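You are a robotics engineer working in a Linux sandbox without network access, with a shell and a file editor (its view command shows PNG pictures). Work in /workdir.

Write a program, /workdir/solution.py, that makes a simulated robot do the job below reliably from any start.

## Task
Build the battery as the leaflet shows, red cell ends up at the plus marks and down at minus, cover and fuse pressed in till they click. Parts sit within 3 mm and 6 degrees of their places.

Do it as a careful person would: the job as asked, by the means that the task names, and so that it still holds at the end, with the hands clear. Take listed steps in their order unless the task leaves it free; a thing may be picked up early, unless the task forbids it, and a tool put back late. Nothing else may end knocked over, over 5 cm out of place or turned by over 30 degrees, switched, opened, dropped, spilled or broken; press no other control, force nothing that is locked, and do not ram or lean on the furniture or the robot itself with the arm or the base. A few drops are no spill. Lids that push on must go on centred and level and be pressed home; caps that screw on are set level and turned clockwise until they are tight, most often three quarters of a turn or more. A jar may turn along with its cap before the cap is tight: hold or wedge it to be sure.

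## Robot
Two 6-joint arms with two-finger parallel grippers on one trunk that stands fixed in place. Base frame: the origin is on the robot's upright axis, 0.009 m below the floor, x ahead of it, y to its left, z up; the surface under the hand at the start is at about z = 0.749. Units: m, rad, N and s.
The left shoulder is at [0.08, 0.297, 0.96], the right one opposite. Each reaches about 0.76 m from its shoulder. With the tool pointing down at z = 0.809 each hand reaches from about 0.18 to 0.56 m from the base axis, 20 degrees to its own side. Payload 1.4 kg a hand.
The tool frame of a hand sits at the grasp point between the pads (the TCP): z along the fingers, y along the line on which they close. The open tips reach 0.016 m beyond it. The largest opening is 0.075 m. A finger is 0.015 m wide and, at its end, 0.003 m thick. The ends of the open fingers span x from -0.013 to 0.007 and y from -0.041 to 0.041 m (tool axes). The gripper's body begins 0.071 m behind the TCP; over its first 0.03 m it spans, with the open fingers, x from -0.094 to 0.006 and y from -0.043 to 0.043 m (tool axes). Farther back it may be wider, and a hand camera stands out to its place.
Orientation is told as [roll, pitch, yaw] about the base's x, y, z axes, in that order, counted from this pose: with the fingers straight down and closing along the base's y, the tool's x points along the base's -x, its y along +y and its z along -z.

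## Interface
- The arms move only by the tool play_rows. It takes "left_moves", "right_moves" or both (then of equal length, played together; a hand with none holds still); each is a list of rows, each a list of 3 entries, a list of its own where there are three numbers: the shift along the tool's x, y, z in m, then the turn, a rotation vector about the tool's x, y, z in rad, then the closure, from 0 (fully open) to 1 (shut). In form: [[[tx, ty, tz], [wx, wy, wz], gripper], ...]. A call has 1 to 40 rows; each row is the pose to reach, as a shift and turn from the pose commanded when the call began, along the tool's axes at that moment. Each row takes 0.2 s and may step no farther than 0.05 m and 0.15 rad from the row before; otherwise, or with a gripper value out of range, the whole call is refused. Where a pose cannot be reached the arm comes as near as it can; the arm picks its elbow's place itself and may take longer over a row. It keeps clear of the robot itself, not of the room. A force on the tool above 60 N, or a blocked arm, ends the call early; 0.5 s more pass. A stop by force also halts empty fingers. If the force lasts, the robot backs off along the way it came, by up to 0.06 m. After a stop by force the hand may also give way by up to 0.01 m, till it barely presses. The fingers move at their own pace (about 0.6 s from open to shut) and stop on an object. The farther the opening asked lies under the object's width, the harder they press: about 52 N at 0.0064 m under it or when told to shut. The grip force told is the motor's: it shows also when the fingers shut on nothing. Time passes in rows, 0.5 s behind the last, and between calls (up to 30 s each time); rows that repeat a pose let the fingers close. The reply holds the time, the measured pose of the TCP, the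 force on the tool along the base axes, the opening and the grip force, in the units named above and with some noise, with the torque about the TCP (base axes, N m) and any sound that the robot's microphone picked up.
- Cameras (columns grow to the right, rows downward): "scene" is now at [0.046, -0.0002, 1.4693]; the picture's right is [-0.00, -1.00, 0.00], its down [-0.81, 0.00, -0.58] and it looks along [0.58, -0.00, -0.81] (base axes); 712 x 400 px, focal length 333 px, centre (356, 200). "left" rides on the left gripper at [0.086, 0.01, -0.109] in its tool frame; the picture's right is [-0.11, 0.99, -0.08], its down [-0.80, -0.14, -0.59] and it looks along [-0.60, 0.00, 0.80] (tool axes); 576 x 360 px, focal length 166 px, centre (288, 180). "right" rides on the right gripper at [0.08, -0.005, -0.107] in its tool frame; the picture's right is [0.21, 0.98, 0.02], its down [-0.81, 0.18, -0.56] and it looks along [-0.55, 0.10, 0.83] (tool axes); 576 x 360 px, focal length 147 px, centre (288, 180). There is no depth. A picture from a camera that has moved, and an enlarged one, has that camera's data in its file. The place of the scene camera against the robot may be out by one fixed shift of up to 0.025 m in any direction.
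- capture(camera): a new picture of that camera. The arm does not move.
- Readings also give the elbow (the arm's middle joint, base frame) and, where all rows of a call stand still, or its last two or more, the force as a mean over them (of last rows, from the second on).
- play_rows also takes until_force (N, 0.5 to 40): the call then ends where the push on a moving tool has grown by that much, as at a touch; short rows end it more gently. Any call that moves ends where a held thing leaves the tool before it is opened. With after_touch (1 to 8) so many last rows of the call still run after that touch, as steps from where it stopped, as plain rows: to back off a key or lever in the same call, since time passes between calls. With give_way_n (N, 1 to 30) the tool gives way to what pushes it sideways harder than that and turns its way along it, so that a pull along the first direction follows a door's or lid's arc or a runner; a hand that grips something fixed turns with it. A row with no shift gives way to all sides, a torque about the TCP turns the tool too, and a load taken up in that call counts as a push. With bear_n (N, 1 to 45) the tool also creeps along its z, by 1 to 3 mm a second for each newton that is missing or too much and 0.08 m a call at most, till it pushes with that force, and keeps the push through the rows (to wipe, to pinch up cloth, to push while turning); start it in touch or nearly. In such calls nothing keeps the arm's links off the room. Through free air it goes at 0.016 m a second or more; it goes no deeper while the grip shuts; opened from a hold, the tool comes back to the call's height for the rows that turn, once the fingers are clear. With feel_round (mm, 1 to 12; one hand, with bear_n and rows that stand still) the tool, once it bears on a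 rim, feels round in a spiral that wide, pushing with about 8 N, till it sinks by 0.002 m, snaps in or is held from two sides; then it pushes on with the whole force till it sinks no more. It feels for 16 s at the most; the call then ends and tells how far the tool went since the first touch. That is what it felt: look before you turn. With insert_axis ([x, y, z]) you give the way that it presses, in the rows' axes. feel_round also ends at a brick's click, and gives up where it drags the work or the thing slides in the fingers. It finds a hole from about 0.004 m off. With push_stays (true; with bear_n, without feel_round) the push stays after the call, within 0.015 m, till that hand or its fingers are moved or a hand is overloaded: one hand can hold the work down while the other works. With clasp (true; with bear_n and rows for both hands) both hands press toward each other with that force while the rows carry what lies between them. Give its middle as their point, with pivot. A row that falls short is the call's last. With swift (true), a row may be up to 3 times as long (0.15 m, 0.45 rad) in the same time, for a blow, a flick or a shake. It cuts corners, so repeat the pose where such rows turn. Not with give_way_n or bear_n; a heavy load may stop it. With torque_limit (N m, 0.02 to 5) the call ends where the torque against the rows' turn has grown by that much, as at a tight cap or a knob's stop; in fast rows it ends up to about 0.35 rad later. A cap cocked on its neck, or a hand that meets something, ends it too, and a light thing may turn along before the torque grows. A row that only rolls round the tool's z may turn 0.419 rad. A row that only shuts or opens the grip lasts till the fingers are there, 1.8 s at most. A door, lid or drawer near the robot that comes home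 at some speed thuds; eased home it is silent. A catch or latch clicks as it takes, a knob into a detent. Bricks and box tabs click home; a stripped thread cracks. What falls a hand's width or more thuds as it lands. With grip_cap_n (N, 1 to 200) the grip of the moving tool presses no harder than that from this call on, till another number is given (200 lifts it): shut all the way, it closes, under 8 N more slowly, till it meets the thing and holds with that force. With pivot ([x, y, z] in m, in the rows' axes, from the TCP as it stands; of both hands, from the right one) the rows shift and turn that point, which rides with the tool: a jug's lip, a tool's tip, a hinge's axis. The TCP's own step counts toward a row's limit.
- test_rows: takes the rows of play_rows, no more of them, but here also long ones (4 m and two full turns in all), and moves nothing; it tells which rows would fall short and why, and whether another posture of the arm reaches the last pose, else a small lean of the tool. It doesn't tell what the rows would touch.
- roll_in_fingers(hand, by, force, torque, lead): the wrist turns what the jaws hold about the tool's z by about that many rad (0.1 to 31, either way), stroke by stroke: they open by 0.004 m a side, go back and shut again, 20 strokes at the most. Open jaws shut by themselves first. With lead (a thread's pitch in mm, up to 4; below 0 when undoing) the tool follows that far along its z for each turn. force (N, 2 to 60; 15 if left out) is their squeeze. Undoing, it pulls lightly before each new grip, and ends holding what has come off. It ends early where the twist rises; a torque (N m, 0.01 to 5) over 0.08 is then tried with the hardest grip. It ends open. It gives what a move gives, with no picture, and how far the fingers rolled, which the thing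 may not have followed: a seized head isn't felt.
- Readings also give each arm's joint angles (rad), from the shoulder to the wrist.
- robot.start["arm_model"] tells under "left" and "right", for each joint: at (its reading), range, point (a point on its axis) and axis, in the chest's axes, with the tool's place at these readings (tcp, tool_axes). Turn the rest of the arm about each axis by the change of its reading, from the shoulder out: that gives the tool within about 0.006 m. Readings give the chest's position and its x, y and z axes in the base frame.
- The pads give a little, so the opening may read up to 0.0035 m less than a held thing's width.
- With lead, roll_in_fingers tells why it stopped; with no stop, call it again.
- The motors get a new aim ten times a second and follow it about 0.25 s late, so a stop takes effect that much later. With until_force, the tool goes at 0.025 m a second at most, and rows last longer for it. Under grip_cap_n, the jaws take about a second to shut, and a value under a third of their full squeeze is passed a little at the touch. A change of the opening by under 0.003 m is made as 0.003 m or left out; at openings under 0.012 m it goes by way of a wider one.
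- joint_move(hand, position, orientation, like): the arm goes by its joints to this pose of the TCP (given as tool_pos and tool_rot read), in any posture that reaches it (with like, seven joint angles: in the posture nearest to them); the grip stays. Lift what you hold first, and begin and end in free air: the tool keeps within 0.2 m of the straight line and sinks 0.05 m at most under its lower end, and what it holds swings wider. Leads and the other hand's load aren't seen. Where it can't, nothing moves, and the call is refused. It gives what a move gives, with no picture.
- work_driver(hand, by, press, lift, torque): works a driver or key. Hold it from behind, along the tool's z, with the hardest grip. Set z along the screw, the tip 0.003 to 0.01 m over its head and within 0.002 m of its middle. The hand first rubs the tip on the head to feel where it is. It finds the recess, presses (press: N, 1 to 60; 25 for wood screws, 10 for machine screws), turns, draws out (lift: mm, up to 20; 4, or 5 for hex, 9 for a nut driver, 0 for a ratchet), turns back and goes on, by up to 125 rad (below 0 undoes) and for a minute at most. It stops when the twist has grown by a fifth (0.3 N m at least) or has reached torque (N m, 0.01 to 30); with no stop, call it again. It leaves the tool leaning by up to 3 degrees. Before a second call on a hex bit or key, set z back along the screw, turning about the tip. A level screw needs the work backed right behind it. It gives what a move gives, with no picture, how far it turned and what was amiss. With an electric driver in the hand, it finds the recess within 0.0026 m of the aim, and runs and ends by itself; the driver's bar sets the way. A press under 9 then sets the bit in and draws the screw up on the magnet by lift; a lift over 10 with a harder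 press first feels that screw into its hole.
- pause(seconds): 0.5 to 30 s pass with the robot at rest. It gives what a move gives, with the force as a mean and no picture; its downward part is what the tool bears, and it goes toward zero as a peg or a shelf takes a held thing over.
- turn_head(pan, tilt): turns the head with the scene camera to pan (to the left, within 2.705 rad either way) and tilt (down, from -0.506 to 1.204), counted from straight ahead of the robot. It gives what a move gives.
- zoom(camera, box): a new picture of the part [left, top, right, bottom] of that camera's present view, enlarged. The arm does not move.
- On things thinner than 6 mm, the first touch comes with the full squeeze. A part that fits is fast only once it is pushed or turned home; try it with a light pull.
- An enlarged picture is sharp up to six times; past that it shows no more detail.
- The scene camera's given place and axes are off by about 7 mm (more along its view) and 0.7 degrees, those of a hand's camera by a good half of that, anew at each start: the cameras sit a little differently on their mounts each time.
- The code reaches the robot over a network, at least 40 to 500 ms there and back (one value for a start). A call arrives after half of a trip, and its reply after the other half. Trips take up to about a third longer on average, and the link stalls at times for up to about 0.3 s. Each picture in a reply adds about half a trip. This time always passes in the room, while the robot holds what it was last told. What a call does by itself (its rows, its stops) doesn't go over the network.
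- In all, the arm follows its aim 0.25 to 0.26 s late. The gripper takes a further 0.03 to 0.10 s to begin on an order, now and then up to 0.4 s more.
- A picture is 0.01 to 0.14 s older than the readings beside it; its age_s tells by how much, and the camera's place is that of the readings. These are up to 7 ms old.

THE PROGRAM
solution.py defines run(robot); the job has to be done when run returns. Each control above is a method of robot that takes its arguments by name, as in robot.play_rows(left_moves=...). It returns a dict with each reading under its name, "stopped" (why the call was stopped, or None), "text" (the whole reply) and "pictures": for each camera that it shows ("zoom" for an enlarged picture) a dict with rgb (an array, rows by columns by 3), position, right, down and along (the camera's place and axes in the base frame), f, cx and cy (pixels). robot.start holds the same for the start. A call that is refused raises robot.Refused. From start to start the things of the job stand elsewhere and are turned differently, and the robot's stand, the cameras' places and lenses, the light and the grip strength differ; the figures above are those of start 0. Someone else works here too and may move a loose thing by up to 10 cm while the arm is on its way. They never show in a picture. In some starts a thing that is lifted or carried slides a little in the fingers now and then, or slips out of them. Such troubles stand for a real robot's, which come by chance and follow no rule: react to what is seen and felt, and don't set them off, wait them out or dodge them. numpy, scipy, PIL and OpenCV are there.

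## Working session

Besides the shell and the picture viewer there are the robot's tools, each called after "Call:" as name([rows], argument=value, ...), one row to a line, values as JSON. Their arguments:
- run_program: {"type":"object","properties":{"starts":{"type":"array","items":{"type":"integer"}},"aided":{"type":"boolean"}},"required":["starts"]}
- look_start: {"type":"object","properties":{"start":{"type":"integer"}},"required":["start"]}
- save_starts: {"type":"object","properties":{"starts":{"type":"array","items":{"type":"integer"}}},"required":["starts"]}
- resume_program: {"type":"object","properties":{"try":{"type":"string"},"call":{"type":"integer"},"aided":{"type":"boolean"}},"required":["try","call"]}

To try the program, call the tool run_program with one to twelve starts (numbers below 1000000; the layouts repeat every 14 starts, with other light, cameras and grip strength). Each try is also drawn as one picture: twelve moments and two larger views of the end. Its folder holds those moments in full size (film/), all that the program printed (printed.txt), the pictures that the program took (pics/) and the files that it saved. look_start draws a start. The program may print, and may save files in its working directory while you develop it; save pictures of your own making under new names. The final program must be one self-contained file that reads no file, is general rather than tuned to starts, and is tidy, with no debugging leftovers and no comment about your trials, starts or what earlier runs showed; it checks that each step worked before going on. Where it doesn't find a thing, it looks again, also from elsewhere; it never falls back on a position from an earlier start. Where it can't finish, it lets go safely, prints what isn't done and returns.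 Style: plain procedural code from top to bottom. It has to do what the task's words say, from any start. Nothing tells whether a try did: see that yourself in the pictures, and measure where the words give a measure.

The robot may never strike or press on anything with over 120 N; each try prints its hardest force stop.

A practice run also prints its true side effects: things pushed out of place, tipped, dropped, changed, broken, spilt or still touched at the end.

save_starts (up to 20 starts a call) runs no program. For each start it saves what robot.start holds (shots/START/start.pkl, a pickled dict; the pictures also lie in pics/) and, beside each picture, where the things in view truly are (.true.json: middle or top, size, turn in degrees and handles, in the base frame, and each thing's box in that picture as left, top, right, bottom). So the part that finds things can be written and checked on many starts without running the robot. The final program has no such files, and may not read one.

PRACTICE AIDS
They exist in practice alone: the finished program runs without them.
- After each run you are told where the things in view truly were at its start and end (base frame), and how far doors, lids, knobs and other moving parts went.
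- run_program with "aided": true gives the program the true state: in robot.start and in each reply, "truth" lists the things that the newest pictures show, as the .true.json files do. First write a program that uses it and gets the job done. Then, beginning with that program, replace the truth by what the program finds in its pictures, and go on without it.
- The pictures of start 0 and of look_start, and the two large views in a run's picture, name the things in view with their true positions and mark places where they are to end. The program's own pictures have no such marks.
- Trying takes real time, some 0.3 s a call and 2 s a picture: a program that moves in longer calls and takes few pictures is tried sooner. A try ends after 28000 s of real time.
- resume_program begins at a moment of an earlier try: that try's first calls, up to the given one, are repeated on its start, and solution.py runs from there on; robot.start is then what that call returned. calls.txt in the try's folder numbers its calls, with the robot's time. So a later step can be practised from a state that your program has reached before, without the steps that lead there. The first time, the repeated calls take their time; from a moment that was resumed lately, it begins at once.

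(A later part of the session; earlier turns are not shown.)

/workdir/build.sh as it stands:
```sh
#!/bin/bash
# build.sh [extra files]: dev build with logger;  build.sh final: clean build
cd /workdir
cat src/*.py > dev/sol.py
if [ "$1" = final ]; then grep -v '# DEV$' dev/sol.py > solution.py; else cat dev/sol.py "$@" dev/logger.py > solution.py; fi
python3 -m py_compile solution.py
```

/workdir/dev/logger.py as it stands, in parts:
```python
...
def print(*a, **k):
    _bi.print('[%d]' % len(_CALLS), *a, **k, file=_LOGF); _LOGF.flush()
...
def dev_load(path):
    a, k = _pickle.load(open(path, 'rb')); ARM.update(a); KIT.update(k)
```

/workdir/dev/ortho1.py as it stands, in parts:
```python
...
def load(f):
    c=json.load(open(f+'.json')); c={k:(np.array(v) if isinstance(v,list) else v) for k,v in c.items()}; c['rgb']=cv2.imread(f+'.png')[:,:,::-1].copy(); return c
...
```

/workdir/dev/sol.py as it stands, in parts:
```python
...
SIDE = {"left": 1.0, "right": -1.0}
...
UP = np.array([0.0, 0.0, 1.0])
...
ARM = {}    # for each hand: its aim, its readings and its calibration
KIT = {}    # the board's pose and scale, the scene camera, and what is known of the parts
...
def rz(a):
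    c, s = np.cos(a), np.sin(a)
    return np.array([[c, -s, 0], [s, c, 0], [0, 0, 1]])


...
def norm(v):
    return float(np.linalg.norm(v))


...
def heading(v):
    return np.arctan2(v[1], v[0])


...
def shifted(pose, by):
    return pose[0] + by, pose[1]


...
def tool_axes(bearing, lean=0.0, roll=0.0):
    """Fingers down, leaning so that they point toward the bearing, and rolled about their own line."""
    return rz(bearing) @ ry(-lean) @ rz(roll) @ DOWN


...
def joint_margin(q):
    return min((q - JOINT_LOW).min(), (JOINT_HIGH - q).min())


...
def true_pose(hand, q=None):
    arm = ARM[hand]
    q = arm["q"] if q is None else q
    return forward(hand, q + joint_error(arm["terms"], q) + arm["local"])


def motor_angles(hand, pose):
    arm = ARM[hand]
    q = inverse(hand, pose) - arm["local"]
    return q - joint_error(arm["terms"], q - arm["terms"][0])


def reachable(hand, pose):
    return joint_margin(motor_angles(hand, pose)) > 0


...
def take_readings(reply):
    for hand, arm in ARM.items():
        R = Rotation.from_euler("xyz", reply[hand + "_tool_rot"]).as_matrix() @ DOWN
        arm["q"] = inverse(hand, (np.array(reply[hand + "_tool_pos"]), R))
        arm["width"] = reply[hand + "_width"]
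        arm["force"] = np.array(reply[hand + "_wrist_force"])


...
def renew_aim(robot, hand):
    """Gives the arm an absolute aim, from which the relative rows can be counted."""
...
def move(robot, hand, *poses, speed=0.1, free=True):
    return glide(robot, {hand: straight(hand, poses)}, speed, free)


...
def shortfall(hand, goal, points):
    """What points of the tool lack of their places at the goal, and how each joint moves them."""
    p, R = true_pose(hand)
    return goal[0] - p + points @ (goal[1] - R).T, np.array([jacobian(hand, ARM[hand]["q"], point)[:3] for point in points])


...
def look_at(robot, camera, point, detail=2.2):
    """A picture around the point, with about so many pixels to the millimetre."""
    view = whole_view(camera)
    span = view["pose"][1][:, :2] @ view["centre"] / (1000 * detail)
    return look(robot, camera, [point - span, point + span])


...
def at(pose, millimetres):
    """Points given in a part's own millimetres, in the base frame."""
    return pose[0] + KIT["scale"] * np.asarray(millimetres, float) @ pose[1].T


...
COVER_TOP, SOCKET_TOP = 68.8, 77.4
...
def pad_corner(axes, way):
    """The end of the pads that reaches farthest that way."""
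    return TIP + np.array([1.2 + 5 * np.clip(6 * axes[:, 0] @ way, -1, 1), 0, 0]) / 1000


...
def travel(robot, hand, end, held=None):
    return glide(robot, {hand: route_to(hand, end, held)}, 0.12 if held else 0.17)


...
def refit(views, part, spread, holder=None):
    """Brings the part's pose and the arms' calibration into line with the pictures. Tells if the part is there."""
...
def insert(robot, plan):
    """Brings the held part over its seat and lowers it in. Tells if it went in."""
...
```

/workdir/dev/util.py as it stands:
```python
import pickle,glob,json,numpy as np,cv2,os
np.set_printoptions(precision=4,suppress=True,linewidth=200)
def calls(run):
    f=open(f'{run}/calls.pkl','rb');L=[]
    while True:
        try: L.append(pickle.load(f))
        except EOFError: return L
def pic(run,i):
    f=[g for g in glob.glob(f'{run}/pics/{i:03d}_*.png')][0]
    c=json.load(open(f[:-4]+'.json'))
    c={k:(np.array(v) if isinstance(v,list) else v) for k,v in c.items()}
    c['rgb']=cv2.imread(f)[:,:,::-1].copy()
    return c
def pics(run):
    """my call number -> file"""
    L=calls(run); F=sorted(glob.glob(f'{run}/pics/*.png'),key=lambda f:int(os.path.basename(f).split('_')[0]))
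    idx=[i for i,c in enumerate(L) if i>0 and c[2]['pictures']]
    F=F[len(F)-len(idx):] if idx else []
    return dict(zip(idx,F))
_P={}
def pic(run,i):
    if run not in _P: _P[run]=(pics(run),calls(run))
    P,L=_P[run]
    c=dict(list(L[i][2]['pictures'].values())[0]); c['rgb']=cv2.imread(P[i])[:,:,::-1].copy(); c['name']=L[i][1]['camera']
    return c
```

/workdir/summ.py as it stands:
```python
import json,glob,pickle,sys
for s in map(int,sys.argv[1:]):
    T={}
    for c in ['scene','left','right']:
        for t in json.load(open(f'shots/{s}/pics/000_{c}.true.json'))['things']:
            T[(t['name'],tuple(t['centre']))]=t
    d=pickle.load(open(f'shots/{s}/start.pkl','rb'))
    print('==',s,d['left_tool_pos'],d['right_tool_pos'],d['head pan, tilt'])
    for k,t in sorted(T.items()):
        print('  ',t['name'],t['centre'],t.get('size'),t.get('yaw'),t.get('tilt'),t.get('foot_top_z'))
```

View /workdir/a.png

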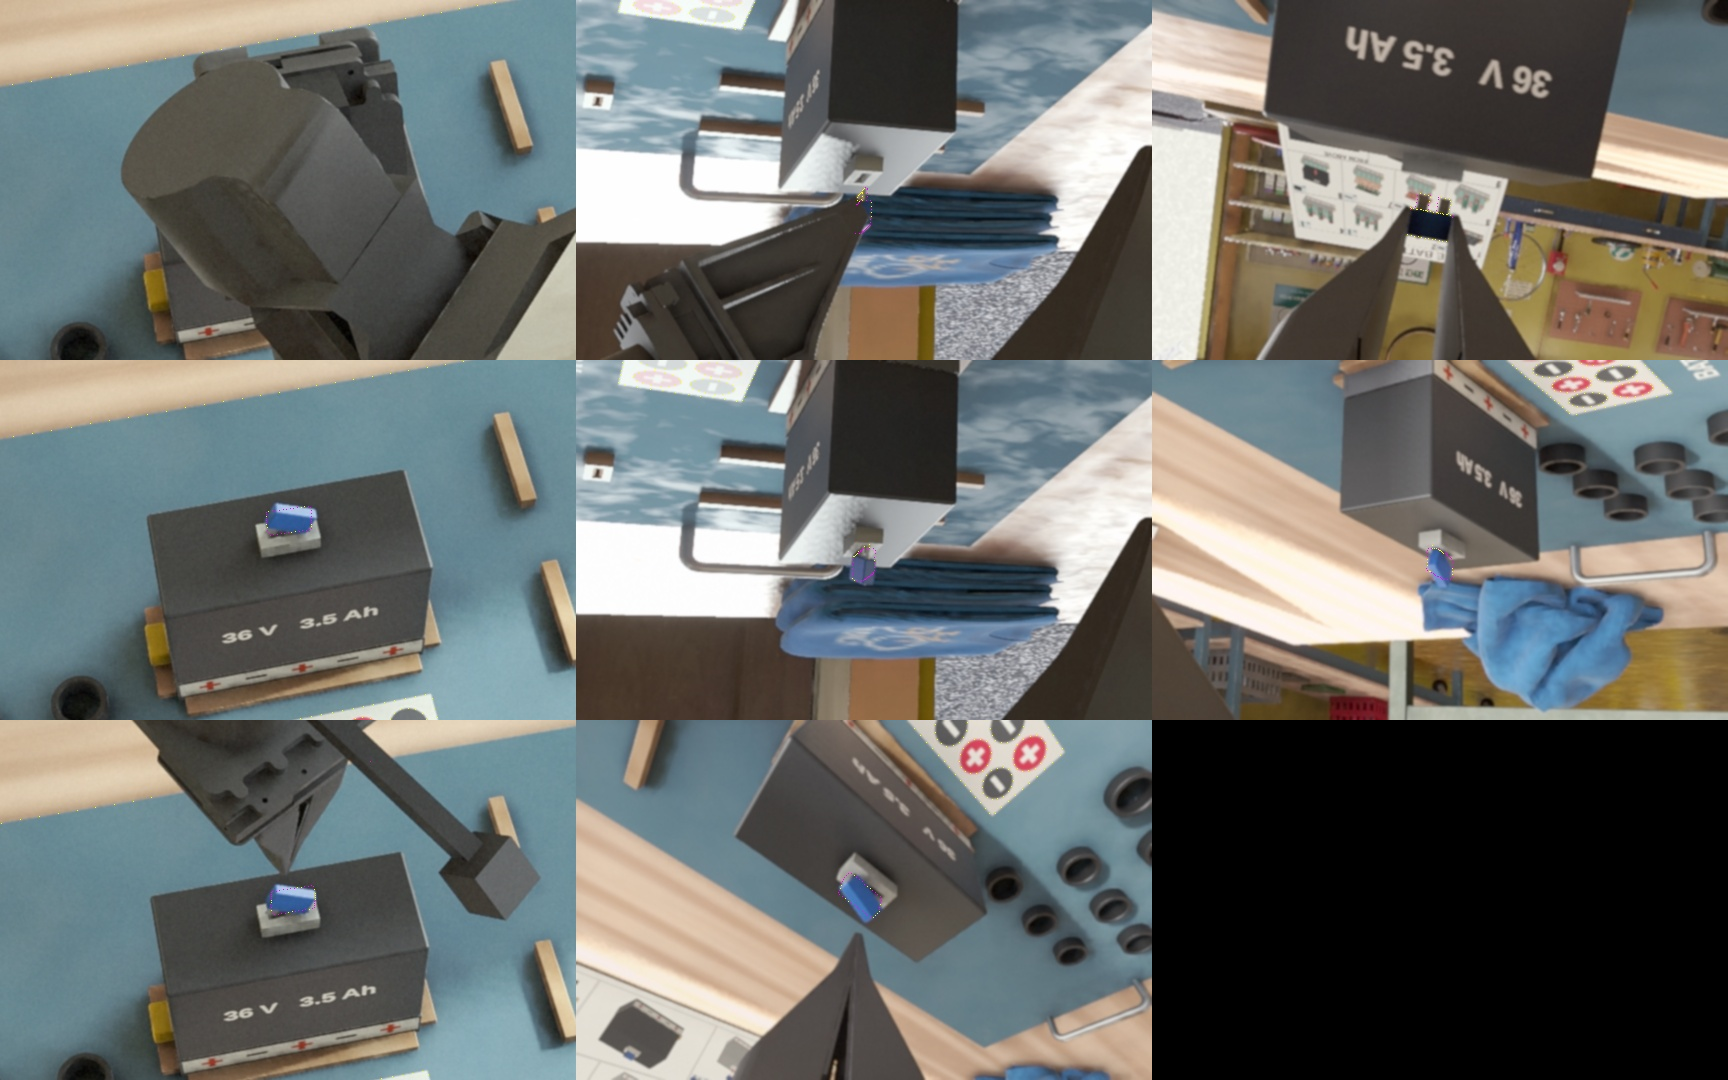

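View /workdir/runs/015_start0/film.png

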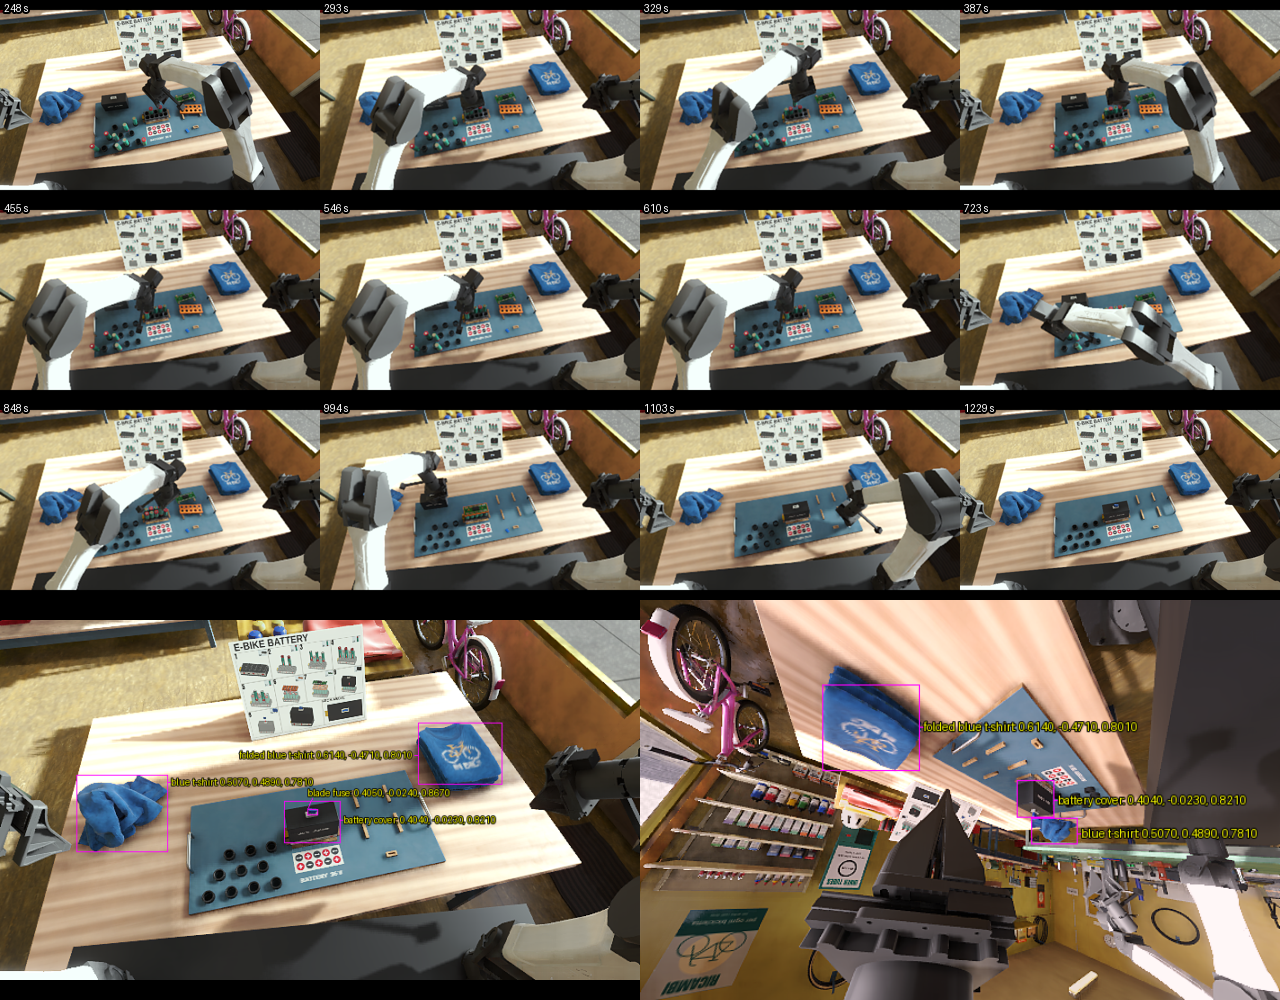

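```bash
cd /workdir && tail -2 runs/015_start0/calls.txt; cat > dev/e6run.py <<'EOF'

def run(robot):
    dev_load('/workdir/runs/015_start0/state066.pkl')
    take_readings(robot.start)
    for hand in SIDE: renew_aim(robot, hand); ARM[hand]['opening'] = 0.075
    P = at(KIT['board'], (0, 0, 96))
    views = []
    for hand, b, l, back, up in (('right', 0.12, 0.75, 0.01, 0.045), ('right', 1.69, 0.75, 0.01, 0.045), ('right', 0.8, 0.1, -0.02, 0.05)):
        R = tool_axes(b, l)
        travel(robot, hand, (P + up * UP - back * rz(b)[:, 0], R))
        views.append(look_at(robot, hand, P, 9))
    _pickle.dump(views, open('views.pkl', 'wb'))
EOF
./build.sh dev/e6run.py
```

```text
762 1224.3 s play_rows
763 1229.0 s play_rows
```

Call:
resume_program(try="015_start0", call=763)

```text
start 0: the program ran to its end; ended at 1246 s after 8 calls; force stops 0; side effects: pack board was pushed out of place; picture: runs/016_start0/film.png
truly, at the start (base frame, m): battery cell middle [0.455, 0.061, 0.795], turned -118.0 degrees; battery cell middle [0.459, 0.144, 0.795], turned 114.0 degrees; battery cell middle [0.44, 0.176, 0.795], turned 150.0 degrees; battery cell middle [0.445, 0.28, 0.795], turned -72.0 degrees; battery cell middle [0.497, 0.063, 0.795], turned 76.0 degrees; battery cell middle [0.485, 0.19, 0.795], turned 96.0 degrees; battery cell middle [0.496, 0.226, 0.795], turned -162.0 degrees; battery cell middle [0.558, 0.103, 0.795], turned 46.0 degrees; battery cell middle [0.53, 0.146, 0.795], turned -35.0 degrees; battery cell middle [0.579, 0.21, 0.795], turned -20.0 degrees; cell spacer middle [0.608, -0.187, 0.779], turned 86.0 degrees; contact board middle [0.688, -0.174, 0.776], turned 103.0 degrees; battery cover middle [0.673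, 0.205, 0.802], turned 95.0 degrees; blade fuse middle [0.501, -0.153, 0.764], turned -149.0 degrees; blue t-shirt middle [0.507, 0.489, 0.781], its own corners (two of the hem, then the upper outer ends) [[0.431, 0.472, 0.751], [0.501, 0.491, 0.751], [0.57, 0.395, 0.75], [0.444, 0.557, 0.75]], the middle of its top edge [0.594, 0.475, 0.754], 20% lying open; battery base middle [0.593, 0.003, 0.775], turned -83.0 degrees
truly, at the end (base frame, m): battery cover middle [0.404, -0.023, 0.821], turned 97.0 degrees; blade fuse middle [0.405, -0.024, 0.867], turned 94.0 degrees; battery base middle [0.404, -0.018, 0.775], turned -83.0 degrees; battery kit board middle [0.404, -0.023, 0.774], turned -83.0 degrees; blue t-shirt middle [0.507, 0.489, 0.781], its own corners (two of the hem, then the upper outer ends) [[0.431, 0.472, 0.751], [0.501, 0.491, 0.751], [0.57, 0.395, 0.75], [0.444, 0.557, 0.75]], the middle of its top edge [0.594, 0.475, 0.754], 20% lying open
real s 14 cpu 1
```

```bash
cd /workdir && python3 - <<'EOF'
import pickle,cv2,numpy as np,sys
sys.path.insert(0,'dev')
from util import *
V=pickle.load(open('runs/016_start0/views.pkl','rb'))
ims=[(255*(v['image'][::-1,::-1,::-1]/255)**.7).astype(np.uint8) for v in V]
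l=pic('runs/010_start0',10)['rgb'][:,:,::-1]
print(l.shape)
l=cv2.resize(l[170:400,172:540],(576,360),interpolation=cv2.INTER_CUBIC)
cv2.imwrite('a.png',np.vstack([np.hstack(ims[:2]),np.hstack([ims[2],l])]))
EOF
```

```text
(400, 712, 3)
```

View /workdir/a.png

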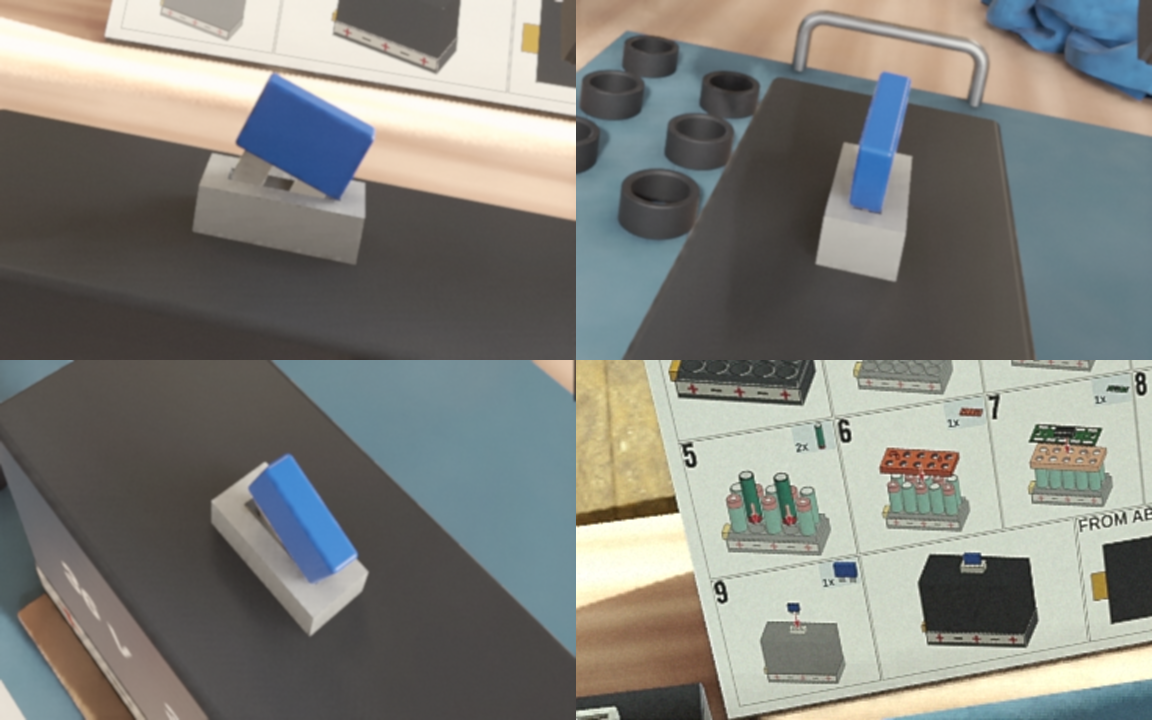

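```bash
cd /workdir && python3 - <<'EOF'
import json,glob,numpy as np
D={}
for f in glob.glob('shots/*/pics/*scene*.true.json'):
    t=json.load(open(f)); t=t['things'] if isinstance(t,dict) else t
    n=int(f.split('/')[1])
    for x in t:
        if any(k in x['name'] for k in ('battery','spacer','contact','fuse')): continue
        D.setdefault(x['name'],[]).append((n,*x['centre'],*x['size'][:3]))
for k,v in D.items():
    v=np.array(v); print(k,len(v),'x',v[:,1].min(),v[:,1].max(),'|y|',np.abs(v[:,2]).min(),np.abs(v[:,2]).max(),'top',(v[:,3]+v[:,6]/2).max().round(3),'size',v[:,4:].max(0))
EOF
grep -B1 SEATED runs/013_start0/log.txt | cut -c1-130 | grep -v '^--' | head -30; for n in 7 21 10 24 4 12 13; do python3 summ.py $n | cut -c1-600 | head -30 | grep -i "board\|fuse\|0\.3[0-9]*, 0\.78\|0\.78" | head -5; done | cut -c1-170
```

```text
[8] fit cell s52/66 s195/245 l45/56 l317/325 r48/66 r319/360 moved [-0.1  0.1 -0.6] [-0.2  0.1  0. ] [-1.  2. -0. -1. -4. -3.]
[8] SEATED cell [-0.1  0.1 -0.5]
[41] fit cell s52/56 s236/289 l32/56 l293/307 r30/43 r311/359 moved [ 0.3  0.5 -0.8] [ 0.2 -0.2 -0. ] [-2.  4. -2. -0. -4. -4.]
[41] SEATED cell [ 0.3  0.5 -0.8]
[76] fit cell s48/56 s199/252 l18/44 l320/336 r31/43 r308/351 moved [ 0.1 -0.3 -0.4] [-0.7 -0.4 -0. ] [-1.  5. -3. -0. -4. -4.]
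[76] SEATED cell [ 0.1 -0.3 -0.4]
[109] fit cell s43/56 s154/213 l20/43 l302/321 r38/56 r294/339 moved [-0.   0.2 -0.7] [-0.1  0.5 -0. ] [-3.  2. -3.  1. -3. -4.]
[109] SEATED cell [ 0.   0.2 -0.7]
[200] fit cell s44/56 s160/214 l18/43 l309/329 r44/56 r294/339 moved [ 0.   0.1 -0. ] [-0.1  0.   0. ] [-3.  5. -4.  1. -4. -6.]
[200] SEATED cell [ 0.1  0.2 -0.7]
[250] fit cell s41/66 s279/336 l43/66 l292/308 r41/66 r300/346 moved [ 0.1  0.6 -0.5] [0.2 0.  0. ] [-2.  7. -1. -2. -6. -7.]
[250] SEATED cell [ 0.2  0.6 -0.4]
[287] fit cell s38/67 s247/307 l33/55 l274/301 r40/66 r274/331 moved [-0.3  0.4 -0.4] [-0.4  0.2  0. ] [-3.  5.  1. -3. -6. -7.]
[287] SEATED cell [-0.2  0.4 -0.4]
[320] fit cell s43/66 s191/265 l30/55 l261/294 r46/66 r250/318 moved [ 0.2 -0.1 -0.2] [-0.6  0.2  0. ] [-2.  1.  3. -3. -6. -5.]
[320] SEATED cell [ 0.2 -0.1 -0.2]
[357] fit cell s43/56 s228/307 l16/44 l256/298 r30/43 r254/318 moved [-0.   0.1  0. ] [ 0.2 -0.4 -0. ] [ -6.   1.   6.  -4.  -9. -
[357] SEATED cell [-0.   0.1  0. ]
[390] fit cell s43/56 s195/270 l17/43 l259/297 r29/43 r245/309 moved [ 0.3 -0.1 -0.2] [ 0.2 -0.5 -0. ] [ -7.  -0.   7.  -4.  -9. -
[390] SEATED cell [ 0.3 -0.2 -0.2]
[423] fit spacer s181/182 s142/200 l154/181 l218/257 r158/177 r225/289 moved [0.3 0.3 0.3] [ 0.1 -0.2  0. ] [-1.  1.  4. -4. -7. -
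[423] SEATED spacer [0.3 0.2 0.3]
[461] fit contact board s207/231 s127/186 l101/218 l180/221 r168/217 r189/251 moved [-0.7  0.6  0.1] [-0.1  2.  -0. ] [ 0.  1.  2.
[461] SEATED contact board [-0.6  0.7  0.1]
[497] fit cover s187/211 s177/177 l163/241 l226/226 r170/241 r227/232 moved [-1.5  0.3  1.7] [-0.2 -1.6  0.2] [-1.  3.  6. -6. -8.
[497] SEATED cover [-1.4  0.5  1.6]
[525] fit cover s193/211 s176/176 l180/241 l226/226 r208/241 r229/233 moved [-0.1 -0.1  0.5] [ 0.2  0.7 -0. ] [ -5.   2.   7.  -6.
[525] SEATED cover [-1.   0.7  0.7]
[550] fit cover s196/211 s177/177 l181/241 l226/226 r217/241 r232/234 moved [-0.  -0.   0.1] [ 0. -0.  0.] [-5.  1.  7. -6. -9. -8
[550] SEATED cover [-1.   0.7  0.7]
   battery cell [0.394, 0.086, 0.788] [0.019, 0.019, 0.067] -22.0 180 [0.755, 0.822]
   battery cell [0.416, 0.003, 0.788] [0.019, 0.019, 0.067] 130.0 0 [0.755, 0.822]
   battery cell [0.429, 0.034, 0.788] [0.019, 0.019, 0.067] -40.0 180 [0.755, 0.822]
   battery cell [0.436, 0.077, 0.788] [0.019, 0.019, 0.067] -127.0 180 [0.755, 0.822]
   battery cell [0.461, 0.032, 0.788] [0.019, 0.019, 0.067] -7.0 0 [0.755, 0.822]
   battery base [0.537, -0.093, 0.768] [0.133, 0.055, 0.027] -87.0 0 [0.755, 0.781]
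   battery cell [0.394, 0.086, 0.788] [0.019, 0.019, 0.067] -22.0 180 [0.755, 0.822]
   battery cell [0.416, 0.003, 0.788] [0.019, 0.019, 0.067] 130.0 0 [0.755, 0.822]
   battery cell [0.429, 0.034, 0.788] [0.019, 0.019, 0.067] -40.0 180 [0.755, 0.822]
   battery cell [0.436, 0.077, 0.788] [0.019, 0.019, 0.067] -127.0 180 [0.755, 0.822]
   battery base [0.52, -0.094, 0.771] [0.133, 0.055, 0.027] -89.0 0 [0.757, 0.784]
   battery kit board [0.52, -0.099, 0.769] [0.619, 0.289, 0.049] -89.0 0 [0.745, 0.794]
   blade fuse [0.422, -0.229, 0.76] [0.02, 0.005, 0.02] 70.0 90 [0.757, 0.763]
   cell spacer [0.486, -0.303, 0.773] [0.117, 0.049, 0.018] 76.0 6 [0.757, 0.788]
   contact board [0.596, -0.278, 0.771] [0.111, 0.043, 0.011] -89.0 0 [0.766, 0.776]
   battery base [0.52, -0.094, 0.771] [0.133, 0.055, 0.027] -89.0 0 [0.757, 0.784]
   battery kit board [0.52, -0.099, 0.769] [0.619, 0.289, 0.049] -89.0 0 [0.745, 0.794]
   blade fuse [0.422, -0.229, 0.76] [0.02, 0.005, 0.02] 70.0 90 [0.757, 0.763]
   cell spacer [0.486, -0.303, 0.773] [0.117, 0.049, 0.018] 76.0 6 [0.757, 0.788]
   contact board [0.596, -0.278, 0.771] [0.111, 0.043, 0.011] -89.0 0 [0.766, 0.776]
   battery cell [0.426, 0.224, 0.783] [0.019, 0.019, 0.067] -42.0 180 [0.75, 0.817]
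   battery cell [0.441, 0.034, 0.783] [0.019, 0.019, 0.067] -91.0 0 [0.75, 0.817]
   battery cell [0.442, 0.149, 0.783] [0.019, 0.019, 0.067] 138.0 180 [0.75, 0.817]
   battery cell [0.456, 0.266, 0.783] [0.019, 0.019, 0.067] 61.0 0 [0.75, 0.817]
   battery cell [0.466, 0.214, 0.783] [0.019, 0.019, 0.067] -11.0 0 [0.75, 0.817]
   battery base [0.546, -0.157, 0.767] [0.132, 0.054, 0.027] -95.0 0 [0.754, 0.78]
   battery cell [0.434, -0.013, 0.787] [0.019, 0.019, 0.066] 128.0 180 [0.754, 0.82]
   battery cell [0.436, -0.081, 0.787] [0.019, 0.019, 0.066] -120.0 0 [0.754, 0.82]
   battery cell [0.446, 0.15, 0.787] [0.019, 0.019, 0.066] -172.0 0 [0.754, 0.82]
   battery cell [0.451, 0.056, 0.787] [0.019, 0.019, 0.066] -139.0 180 [0.754, 0.82]
   battery base [0.551, -0.042, 0.772] [0.13, 0.053, 0.026] -92.0 0 [0.758, 0.785]
   battery cover [0.626, 0.14, 0.785] [0.12, 0.053, 0.078] 4.0 90 [0.758, 0.812]
   battery kit board [0.551, -0.047, 0.77] [0.603, 0.281, 0.048] -92.0 0 [0.746, 0.794]
   blade fuse [0.437, -0.257, 0.761] [0.019, 0.005, 0.019] -73.0 90 [0.758, 0.764]
   cell spacer [0.523, -0.197, 0.774] [0.114, 0.047, 0.018] 70.0 6 [0.758, 0.789]Traceback (most recent call last):
  File "<stdin>", line 8, in <module>
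KeyError: 'size'
```

```bash
cd /workdir && python3 - <<'EOF'
import json,glob,numpy as np
D={};S={}
for f in glob.glob('shots/*/pics/*scene*.true.json'):
    t=json.load(open(f)); t=t['things'] if isinstance(t,dict) else t
    n=int(f.split('/')[1])
    b=[x for x in t if x['name']=='battery kit board']
    for x in t:
        if any(k in x['name'] for k in ('battery','spacer','contact','fuse')):
            if b and x is not b[0] and x['foot_top_z'][0]<b[0]['foot_top_z'][0]+.008:
                a=np.radians(b[0]['yaw']+90); d=np.subtract(x['centre'],b[0]['centre'])
                S.setdefault(n%14,[]).append((n,x['name'][-4:],x['centre'][:2],int(1000*(d[0]*np.cos(a)+d[1]*np.sin(a))),int(1000*(d[1]*np.cos(a)-d[0]*np.sin(a)))))
            continue
        D.setdefault(x['name'],[]).append((n,*x['centre'],*x.get('size',[0,0,0])[:3]))
for k,v in D.items():
    v=np.array(v); print(k,len(v),'x',v[:,1].min(),v[:,1].max(),'|y|',np.abs(v[:,2]).min(),np.abs(v[:,2]).max(),'top',(v[:,3]+v[:,6]/2).max().round(3),'size',v[:,4:].max(0))
for k in sorted(S): print(k,sorted(S[k]))
EOF
```

```text
folded blue t-shirt 43 x 0.449 0.614 |y| 0.471 0.624 top 0.812 size [0.189 0.229 0.021]
blue t-shirt 18 x 0.482 0.551 |y| 0.397 0.491 top 0.781 size [0. 0. 0.]
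4 [(32, 'fuse', [0.418, -0.18], -154, -167)]
7 [(21, 'cell', [0.391, 0.237], -128, 342)]
10 [(10, 'cell', [0.414, 0.25], -99, 350), (24, 'cell', [0.414, 0.25], -99, 350), (52, 'cell', [0.414, 0.25], -99, 350)]
13 [(13, 'cell', [0.369, 0.042], -184, 82)]
```

```bash
cd /workdir && sed -n '/^\[12\]/,/^\[15\]/p;/^\[37\]/,/^\[46\]/p;/^\[52\]/,/^\[62\]/p' runs/015_start0/log.txt | cut -c1-150; grep -h "at grasp\|entering" runs/013_start0/log.txt runs/012_start*/log.txt | head -50 | cut -d' ' -f2- | paste - - - -
```

```text
[12] glide right [-2. -1. -2.  2. -2. -4.] [0.8 0.2 0.7] [ 1.  1.  1. -1. -1. -1.] [0.1 0.9 1.2] 0.032
[12] trim right 2.8 [-10.5  -0.   -0. ] [  624.6   365.6  2276.2   509.8   -38.6 -1518.8]
[13] trim right 1.29 [-0.  -6.3 -0. ] [  622.2   363.1  2276.7   499.9   -36.9 -1517.8]
[14] glide right [ -1. -10.   0.   1.   1.   0.] [1.6 0.3 2.7] [0. 1. 0. 0. 0. 0.] [-0.6 -0.7  4.4] 0.032
[14] at grasp [ 1.7 -1.2 -2.8]
[15] gripped 0.0187 0.0195 [ 2.2  1.1 -2.6]
[37] glide right [-2.  3. -1.  6.  0.  3.] [-1.5 -0.9  0.2] [-1.  1.  1. -1.  1. -1.] [0.4 0.8 1.6] 0.0316
[37] trim right 5.12 [-15.6  -3.5  -0. ] [ 244.8  896.8 1596.7 1161.1  184.7 -385. ]
[38] trim right 4.55 [-13.9   0.   -0. ] [ 245.7  896.6 1595.  1161.3  180.8 -383.8]
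[39] trim right 4.56 [-14.  -0.  -0.] [ 245.5  894.6 1596.9 1159.4  182.9 -385.2]
[40] trim right 4.59 [-14.1  -0.   -0. ] [ 245.7  896.4 1594.8 1161.6  183.5 -384.6]
[41] trim right 4.59 [-14.1  -0.   -0. ] [ 245.7  896.4 1594.8 1161.6  183.5 -384.6]
[42] trim right 4.52 [-13.9   0.   -0. ] [ 246.5  896.7 1594.3 1162.   183.2 -383.9]
[43] trim right 4.58 [-14.1   0.   -0. ] [ 247.1  896.6 1594.6 1162.   182.9 -383.4]
[44] trim right 4.58 [-14.1   0.   -0. ] [ 247.7  897.4 1593.7 1162.9  183.4 -383.5]
[45] glide right [ -2. -14.  -3.   5.  -1.  -1.] [2.7 0.3 4.2] [0. 1. 0. 0. 0. 0.] [-0.9 -0.1  5.1] 0.0316
[45] at grasp [ 3.2  0.8 -2.8]
[46] gripped 0.0187 0.0195 [ 3.5 -0.2 -2.6]
[52] glide right [-5. -3. -4.  5.  1.  3.] [ 1.8 -1.3  1.7] [-1.  1.  1. -1.  1.  1.] [0.3 0.2 0.3] 0.0187
[55] fit fuse s0/0 s37/37 l20/50 l55/55 r49/68 r0/0 moved [-0.1 -0.9 -0.6] [-0.6 -1.1  0.5] grip change [-0.7  0.3  0.9] [ 1. -7.  4. 19.  6. -1.]
[55] trim right 2.87 [ -5.5 -11.6   0. ] [ 894.8  253.9 2260.2 -268.   648.6  441.2]
[56] trim right 1.39 [7.3 3.1 0. ] [ 894.7  252.1 2261.4 -283.1  633.   439.1]
[57] trim right 0.68 [ 5.1 -0.   0. ] [ 894.9  252.6 2261.4 -281.3  637.1  439.2]
[58] trim right 0.53 [3.4 0.  0. ] [ 895.8  253.  2262.3 -282.   638.1  439. ]
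[59] glide right [-1. -4. -1.  1. -2. -1.] [0.5 0.4 1.7] [0. 1. 0. 0. 0. 0.] [-0.8 -0.7  1.7] 0.0187
[59] entering [-0.3 -0.3  1. ]
[60] glide right [-0. -8.  2. -3.  2. -1.] [ 0.5 -0.1  3. ] [-1.  1.  0.  1.  0.  1.] [-0.3 -1.5  1.1] 0.0187
[60] lowered [-0.6  0.  -6. ] 0.003
[61] lowered [ 0.3 -1.8 -6. ] 0.003
[65] glide right [ 2.  3.  6. -8.  4.  3.] [-0.6 -0.4 -1.7] [ 1. -1. -1.  1.  1.  1.] [ 0.8  0.5 -2.7] 0.0316
[66] glide right [ 4. -2.  6. -1.  0.  0.] [-0.3  1.8 -1.1] [-1. -1. -1.  1. -1. -1.] [ 0.   1.4 -2.1] 0.0316
[66] STATE 14
[74] fit fuse s10/44 s92/92 l12/48 l83/83 r18/49 r115/115 moved [1.  0.  1.8] [ 1.4  0.8 -2.3] [-1. -0.  0. -1. -5. -3.]
[74] SEATED fuse [0. 0. 0.]
[75] glide right [-0.  3. -5. -3. -1.  0.] [ 1.3  1.3 -0.1] [ 1.  1. -1. -1.  1.  1.] [-3.3 -2.  -0.1] 0.0
[77] fit fuse s13/44 s39/40 r12/44 r95/95 moved [ 0.7 -1.4  3.7] [ 2.1  0.3 -0.3] [ 0. -1. -0.  4.  5. -1.]
[78] glide right [-2. -4.  0. -2. -2.  1.] [0.8 0.2 1.7] [ 0.  0.  1. -1.  0.  0.] [1.2 1.3 0.9] 0.0
[78] trim right 0.75 [-3.1 -3.1  0. ] [ 669.8  724.6 1149.4 1092.5   -6.8    6.7]
[79] trim right 2.15 [ 7.2  5.5 -0. ] [ 669.6  724.7 1147.7 1084.1  -14.8    6.5]
[80] trim right 0.82 [ 0.  -4.3  0. ] [ 669.2  724.7 1148.  1090.8   -6.1    5.1]
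[81] trim right 0.86 [ 3.1  3.1 -0. ] [ 669.3  725.1 1147.8 1088.6  -12.9    6.2]
[82] trim right 1.06 [-0.  -5.4  0. ] [ 667.8  725.5 1147.1 1092.9   -7.8    6.7]
[83] trim right 0.41 [-0.   3.1 -0. ] [ 668.2  726.  1145.1 1094.4  -14.9    6.1]
[84] glide right [  0. -21.   3.  -3.   2.   1.] [1.3 0.7 8.1] [0. 1. 0. 0. 0. 0.] [-1.1 -2.   2.9] 0.0
[85] press 5 [-0.9 -0.5 -6.4] [-1.3 -1.1  3.5] 2.094]
chest position: [0.0002, 0.0001, 0.9601]
chest axes: [[1.0, 0.0, 0.0001], [0.0, 1.0, 0.0], [-0.0001, 0.0, 1.0]]
head pan, tilt: [-0.099, 1.002]
[86] press 10 [-0.7 -0.4 -5.8] [-0.7 -0.5  6. ] 2.094]
chest position: [0.0001, 0.0001, 0.9601]
chest axes: [[1.0, 0.0, 0.0001], [0.0, 1.0, 0.0], [-0.0001, 0.0, 1.0]]
head pan, tilt: [-0.099, 1.002]
[87] press 15 [-0.5 -0.2 -4.7] [-0.8 -0.5 11.6] 2.094]
chest position: [0.0001, 0.0001, 0.9601]
chest axes: [[1.0, 0.0, 0.0001], [0.0, 1.0, 0.0], [-0.0001, 0.0, 1.0]]
head pan, tilt: [-0.099, 1.002]
[88] press 20 [-0.4 -0.2 -4.2] [-0.2  0.  15.9]  -2.094]
chest position: [-0.0, 0.0001, 0.9601]
chest axes: [[1.0, 0.0, 0.0002], [0.0, 1.0, 0.0], [-0.0002, 0.0, 1.0]]
head pan, tilt: [-0.099, 1.002]
[89] press 25 [-0.2 -0.3 -3.5] [-1.  -1.3 23.3] .094]
chest position: [-0.0001, 0.0001, 0.9601]
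chest axes: [[1.0, 0.0, 0.0003], [0.0, 1.0, 0.0], [-0.0003, 0.0, 1.0]]
head pan, tilt: [-0.099, 1.002]
[90] press 30 [2.  0.7 0.8] [-0.6 -0.7 26.4] .094]
chest position: [-0.0001, 0.0001, 0.9601]
chest axes: [[1.0, 0.0, 0.0004], [0.0, 1.0, 0.0], [-0.0004, 0.0, 1.0]]
head pan, tilt: [-0.099, 1.002]
[91] press 35 [2.6 0.8 3.3] [-0.2 -1.7 30.5] .094]
chest position: [-0.0002, 0.0001, 0.9601]
chest axes: [[1.0, 0.0, 0.0004], [0.0, 1.0, 0.0], [-0.0004, 0.0, 1.0]]
head pan, tilt: [-0.099, 1.002]
[92] press 40 [2.3 1.2 4.1] [-0.6 -0.8 36.6] .094]
chest position: [-0.0002, 0.0001, 0.9601]
chest axes: [[1.0, 0.0, 0.0005], [0.0, 1.0, 0.0], [-0.0005, 0.0, 1.0]]
head pan, tilt: [-0.099, 1.002]
[93] press 45 [2.7 0.8 4.7] [-0.2 -1.2 39.6] .094]
chest position: [-0.0003, 0.0001, 0.9601]
chest axes: [[1.0, 0.0, 0.0006], [0.0, 1.0, 0.0], [-0.0006, 0.0, 1.0]]
head pan, tilt: [-0.099, 1.002]
[94] press 50 [2.8 0.8 5.6] [-1.3 -1.5 44.5] .094]
chest position: [-0.0003, 0.0001, 0.9601]
chest axes: [[1.0, 0.0, 0.0006], [0.0, 1.0, 0.0], [-0.0006, 0.0, 1.0]]
head pan, tilt: [-0.099, 1.002]
[95] press 55 [2.7 1.2 6.2] [-1.2 -1.1 51.3] 094]
chest position: [-0.0007, -0.0001, 0.9601]
chest axes: [[1.0, 0.0, 0.0007], [0.0, 1.0, 0.0], [-0.0007, 0.0, 1.0]]
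head pan, tilt: [-0.099, 1.002]
[97] glide right [-1.  4. -9.  9. -1. -0.] [ 0.1 -0.5  0.6] [ 0.  0. -1.  1.  0.  0.] [-1.9 -0.9 -1.4] 0.0
[98] glide right [  3.   1.   3. -23.   1.   4.] [ 3.8 -2.2 -0.7] [-1. -1.  1. -1. -1. -1.] [ 1.5 -2.3  2.1] 0.0
at grasp [-1.1  1.4 -1.3]	entering [0.6 0.2 1.2]	at grasp [-1.7 -0.6 -0.1]	entering [-0.2 -1.   2.1]
at grasp [ 0.4 -0.8 -0.6]	entering [-0.4  0.3  2.5]	at grasp [-1.5  1.1 -0.8]	entering [0.6 0.3 1.3]
entering [ 0.6 -1.3  1.4]	entering [ 1.7 -0.4  2.2]	entering [ 2.  -0.5  1.2]	at grasp [-1.   0.1 -0.8]
entering [ 0.7 -0.1  3.2]	entering [ 0.9 -1.6  2.7]	at grasp [-0.8  0.5 -1.2]	entering [ 1.3 -0.3  5.4]
at grasp [-0.8  1.1 -1.2]	entering [0.4 1.5 2.2]	at grasp [-1.8  0.9 -1.6]	entering [-0.5  0.5  1.5]
at grasp [-0.   0.9 -0.4]	entering [ 0.8 -0.7  3.4]	at grasp [1.5 0.3 0.1]	entering [-0.7  0.6  2.6]
at grasp [-0.7 -0.5  0. ]	entering [0.1 0.7 2.2]	at grasp [0.8 1.  0.4]	entering [ 0.4 -0.3  3.9]
at grasp [ 4.3  1.6 -7.1]	at grasp [ 17.1  -3.9 -26. ]	at grasp [ 21.6   0.8 -25.5]	at grasp [  7.2  -4.6 -17.1]
at grasp [  6.   -5.5 -17.4]	at grasp [  8.1  -3.7 -16.2]	at grasp [ 22.7   0.9 -25.5]	at grasp [ 10.4  -2.5 -17. ]
at grasp [ 10.   -1.6 -17.3]	at grasp [ 12.4  -1.  -18.8]	at grasp [ 10.6  -0.9 -16.3]	at grasp [ 10.9  -2.1 -18. ]
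at grasp [ 10.2  -2.7 -17.8]	at grasp [  9.7  -2.  -17.2]	at grasp [  9.6  -1.9 -16.9]	at grasp [ 23.6   0.8 -27.7]
at grasp [ 11.8  -1.9 -18.7]	at grasp [ 10.4  -1.9 -17.2]	at grasp [ 13.9  -1.1 -20.7]	at grasp [-1.9 -7.9 -9.8]
at grasp [-1.8 -6.4 -8.5]	at grasp [ 0.6 -3.3 -7.4]		
```

```bash
cd /workdir && cat > dev/e7run.py <<'EOF'

def run(robot):
    dev_load('/workdir/runs/013_start0/state517.pkl')
    cover = KIT['built'][-1]
    P = at(cover['pose'], (-8, -36, COVER_TOP))
    R = tool_axes(-1.1, 0.9)
    eye = P + [-0.06, 0.3, 0.001]
    pose = eye - R @ ARM['left']['mount'][0], R
    print(reachable('left', pose), pose[0])
    travel(robot, 'left', pose)
    views = []
    hand = 'right'
    ARM[hand]['opening'] = 0.0
    for b, lean in ((0.12, 0), (0.12, 45), (0.12, -15), (0.8, -25), (1.2, -34), (0.12, 57)):
        R = tool_axes(b, np.radians(lean))
        pad = pad_corner(R, -UP)
        goal = P - R @ pad, R
        if not reachable(hand, goal):
            R = max([tool_axes(x, np.radians(lean)) for x in np.arange(-2, 2, .1)], key=lambda R: joint_margin(motor_angles(hand, (P - R @ pad, R))))
            goal = P - R @ pad, R
        travel(robot, hand, shifted(goal, 0.015 * UP))
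        refit([look_at(robot, c, P) for c in ('scene', hand)], cover, (1e-5,) * 6)
        move(robot, hand, shifted(goal, -0.003 * UP), speed=0.02, free=False)
        print('lean', lean, heading(-R[:, 0]), 'gap', (shortfall(hand, goal, pad[None])[0] * 1000).round(1), ARM[hand]['force'])
        views.append((look_at(robot, 'left', P, 9), true_pose(hand), P))
        move(robot, hand, shifted(goal, 0.02 * UP), speed=0.05, free=False)
    _pickle.dump(views, open('views.pkl', 'wb'))
EOF
./build.sh dev/e7run.py
```

```text
(no output)
```

Call:
resume_program(try="013_start0", call=665)

```text
start 0: the program ran to its end; ended at 1136 s after 37 calls; force stops 0; side effects: pack board was pushed out of place; picture: runs/017_start0/film.png
truly, at the start (base frame, m): battery cell middle [0.455, 0.061, 0.795], turned -118.0 degrees; battery cell middle [0.459, 0.144, 0.795], turned 114.0 degrees; battery cell middle [0.44, 0.176, 0.795], turned 150.0 degrees; battery cell middle [0.445, 0.28, 0.795], turned -72.0 degrees; battery cell middle [0.497, 0.063, 0.795], turned 76.0 degrees; battery cell middle [0.485, 0.19, 0.795], turned 96.0 degrees; battery cell middle [0.496, 0.226, 0.795], turned -162.0 degrees; battery cell middle [0.558, 0.103, 0.795], turned 46.0 degrees; battery cell middle [0.53, 0.146, 0.795], turned -35.0 degrees; battery cell middle [0.579, 0.21, 0.795], turned -20.0 degrees; cell spacer middle [0.608, -0.187, 0.779], turned 86.0 degrees; contact board middle [0.688, -0.174, 0.776], turned 103.0 degrees; battery cover middle [0.673, 0.205, 0.802], turned 95.0 degrees; blade fuse middle [0.501, -0.153, 0.764], turned -149.0 degrees; blue t-shirt middle [0.507, 0.489, 0.781], its own corners (two of the hem, then the upper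 outer ends) [[0.431, 0.472, 0.751], [0.501, 0.491, 0.751], [0.57, 0.395, 0.75], [0.444, 0.557, 0.75]], the middle of its top edge [0.594, 0.475, 0.754], 20% lying open; battery base middle [0.593, 0.003, 0.775], turned -83.0 degrees
truly, at the end (base frame, m): battery cover middle [0.404, -0.023, 0.821], turned 97.0 degrees; blade fuse middle [0.312, -0.173, 0.764], turned -150.0 degrees; battery base middle [0.404, -0.018, 0.775], turned -83.0 degrees; battery kit board middle [0.404, -0.023, 0.774], turned -83.0 degrees; blue t-shirt middle [0.507, 0.489, 0.781], its own corners (two of the hem, then the upper outer ends) [[0.431, 0.472, 0.751], [0.501, 0.491, 0.751], [0.57, 0.395, 0.75], [0.444, 0.557, 0.75]], the middle of its top edge [0.594, 0.475, 0.754], 20% lying open
real s 74 cpu 2
```

```bash
cd /workdir && grep -v glide runs/017_start0/log.txt | cut -c1-160; python3 - <<'EOF'
import pickle,cv2,numpy as np,sys
V=pickle.load(open('runs/017_start0/views.pkl','rb'))
ims=[cv2.resize((255*(v['image'][::-1,::-1,::-1][80:230,168:408]/255)**.6).astype(np.uint8),None,fx=2,fy=2,interpolation=cv2.INTER_CUBIC) for v,_,_ in V]
print(V[0][0]['f']/np.linalg.norm(V[0][0]['pose'][0]-V[0][2])/500,'px/mm', V[0][0]['pose'][0]-V[0][2])
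cv2.imwrite('a.png',np.vstack([np.hstack(ims[:3]),np.hstack(ims[3:])]))
EOF
```

```text
[0] True [0.4021 0.1904 0.8499]
[4] fit cover s180/232 s55/60 r125/205 r207/220 moved [-0. -0. -0.] [-0.  0.  0.] [ 1. -3.  3. -1. -1.  3.]
[5] lean 0 -0.9999999999999991 gap [[ 0.8 -0.8 -1.4]] [1.  0.6 6.1]
[10] fit cover s4/4 s23/28 r112/156 r0/0 moved [-0.  0. -0.] [0. 0. 0.] [ -5.  -2.   0.   3. -11.   6.]
[11] lean 45 0.12 gap [[-2.5 -1.1 -0.9]] [-0.1  0.7  1.7]
[16] fit cover s160/228 s64/64 r70/119 r227/241 moved [-0.  0. -0.] [ 0.  0. -0.] [ -2.   2.  -1.   2. -11.  -8.]
[17] lean -15 -1.0999999999999992 gap [[ 0.6 -1.1 -1.7]] [1.  0.2 3.7]
[22] fit cover s162/232 s68/68 r62/74 r228/240 moved [-0.  0. -0.] [-0.  0. -0.] [-1.  5. -5.  5. -8. -5.]
[23] lean -25 -1.0999999999999992 gap [[ 0.8 -0.4 -2.1]] [ 0.2 -0.2  3.3]
[28] fit cover s156/230 s69/69 r55/65 r234/241 moved [-0.  0. -0.] [ 0.  0. -0.] [-0.  6. -8.  9. -8. -6.]
[29] lean -34 -1.0999999999999992 gap [[ 1.5  0.1 -3.1]] [-0.3 -0.9  3.8]
[34] fit cover s0/0 s22/24 r66/151 r0/0 moved [ 0.  0. -0.] [ 0.  0. -0.] [-1. -2. -6. 18. -7. -2.]
[35] lean 57 0.12000000000000001 gap [[-1.1  1.   0.8]] [0.2 1.2 0.8]
6.528512358661894 px/mm [-0.05586829  0.30048414 -0.00249269]
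```

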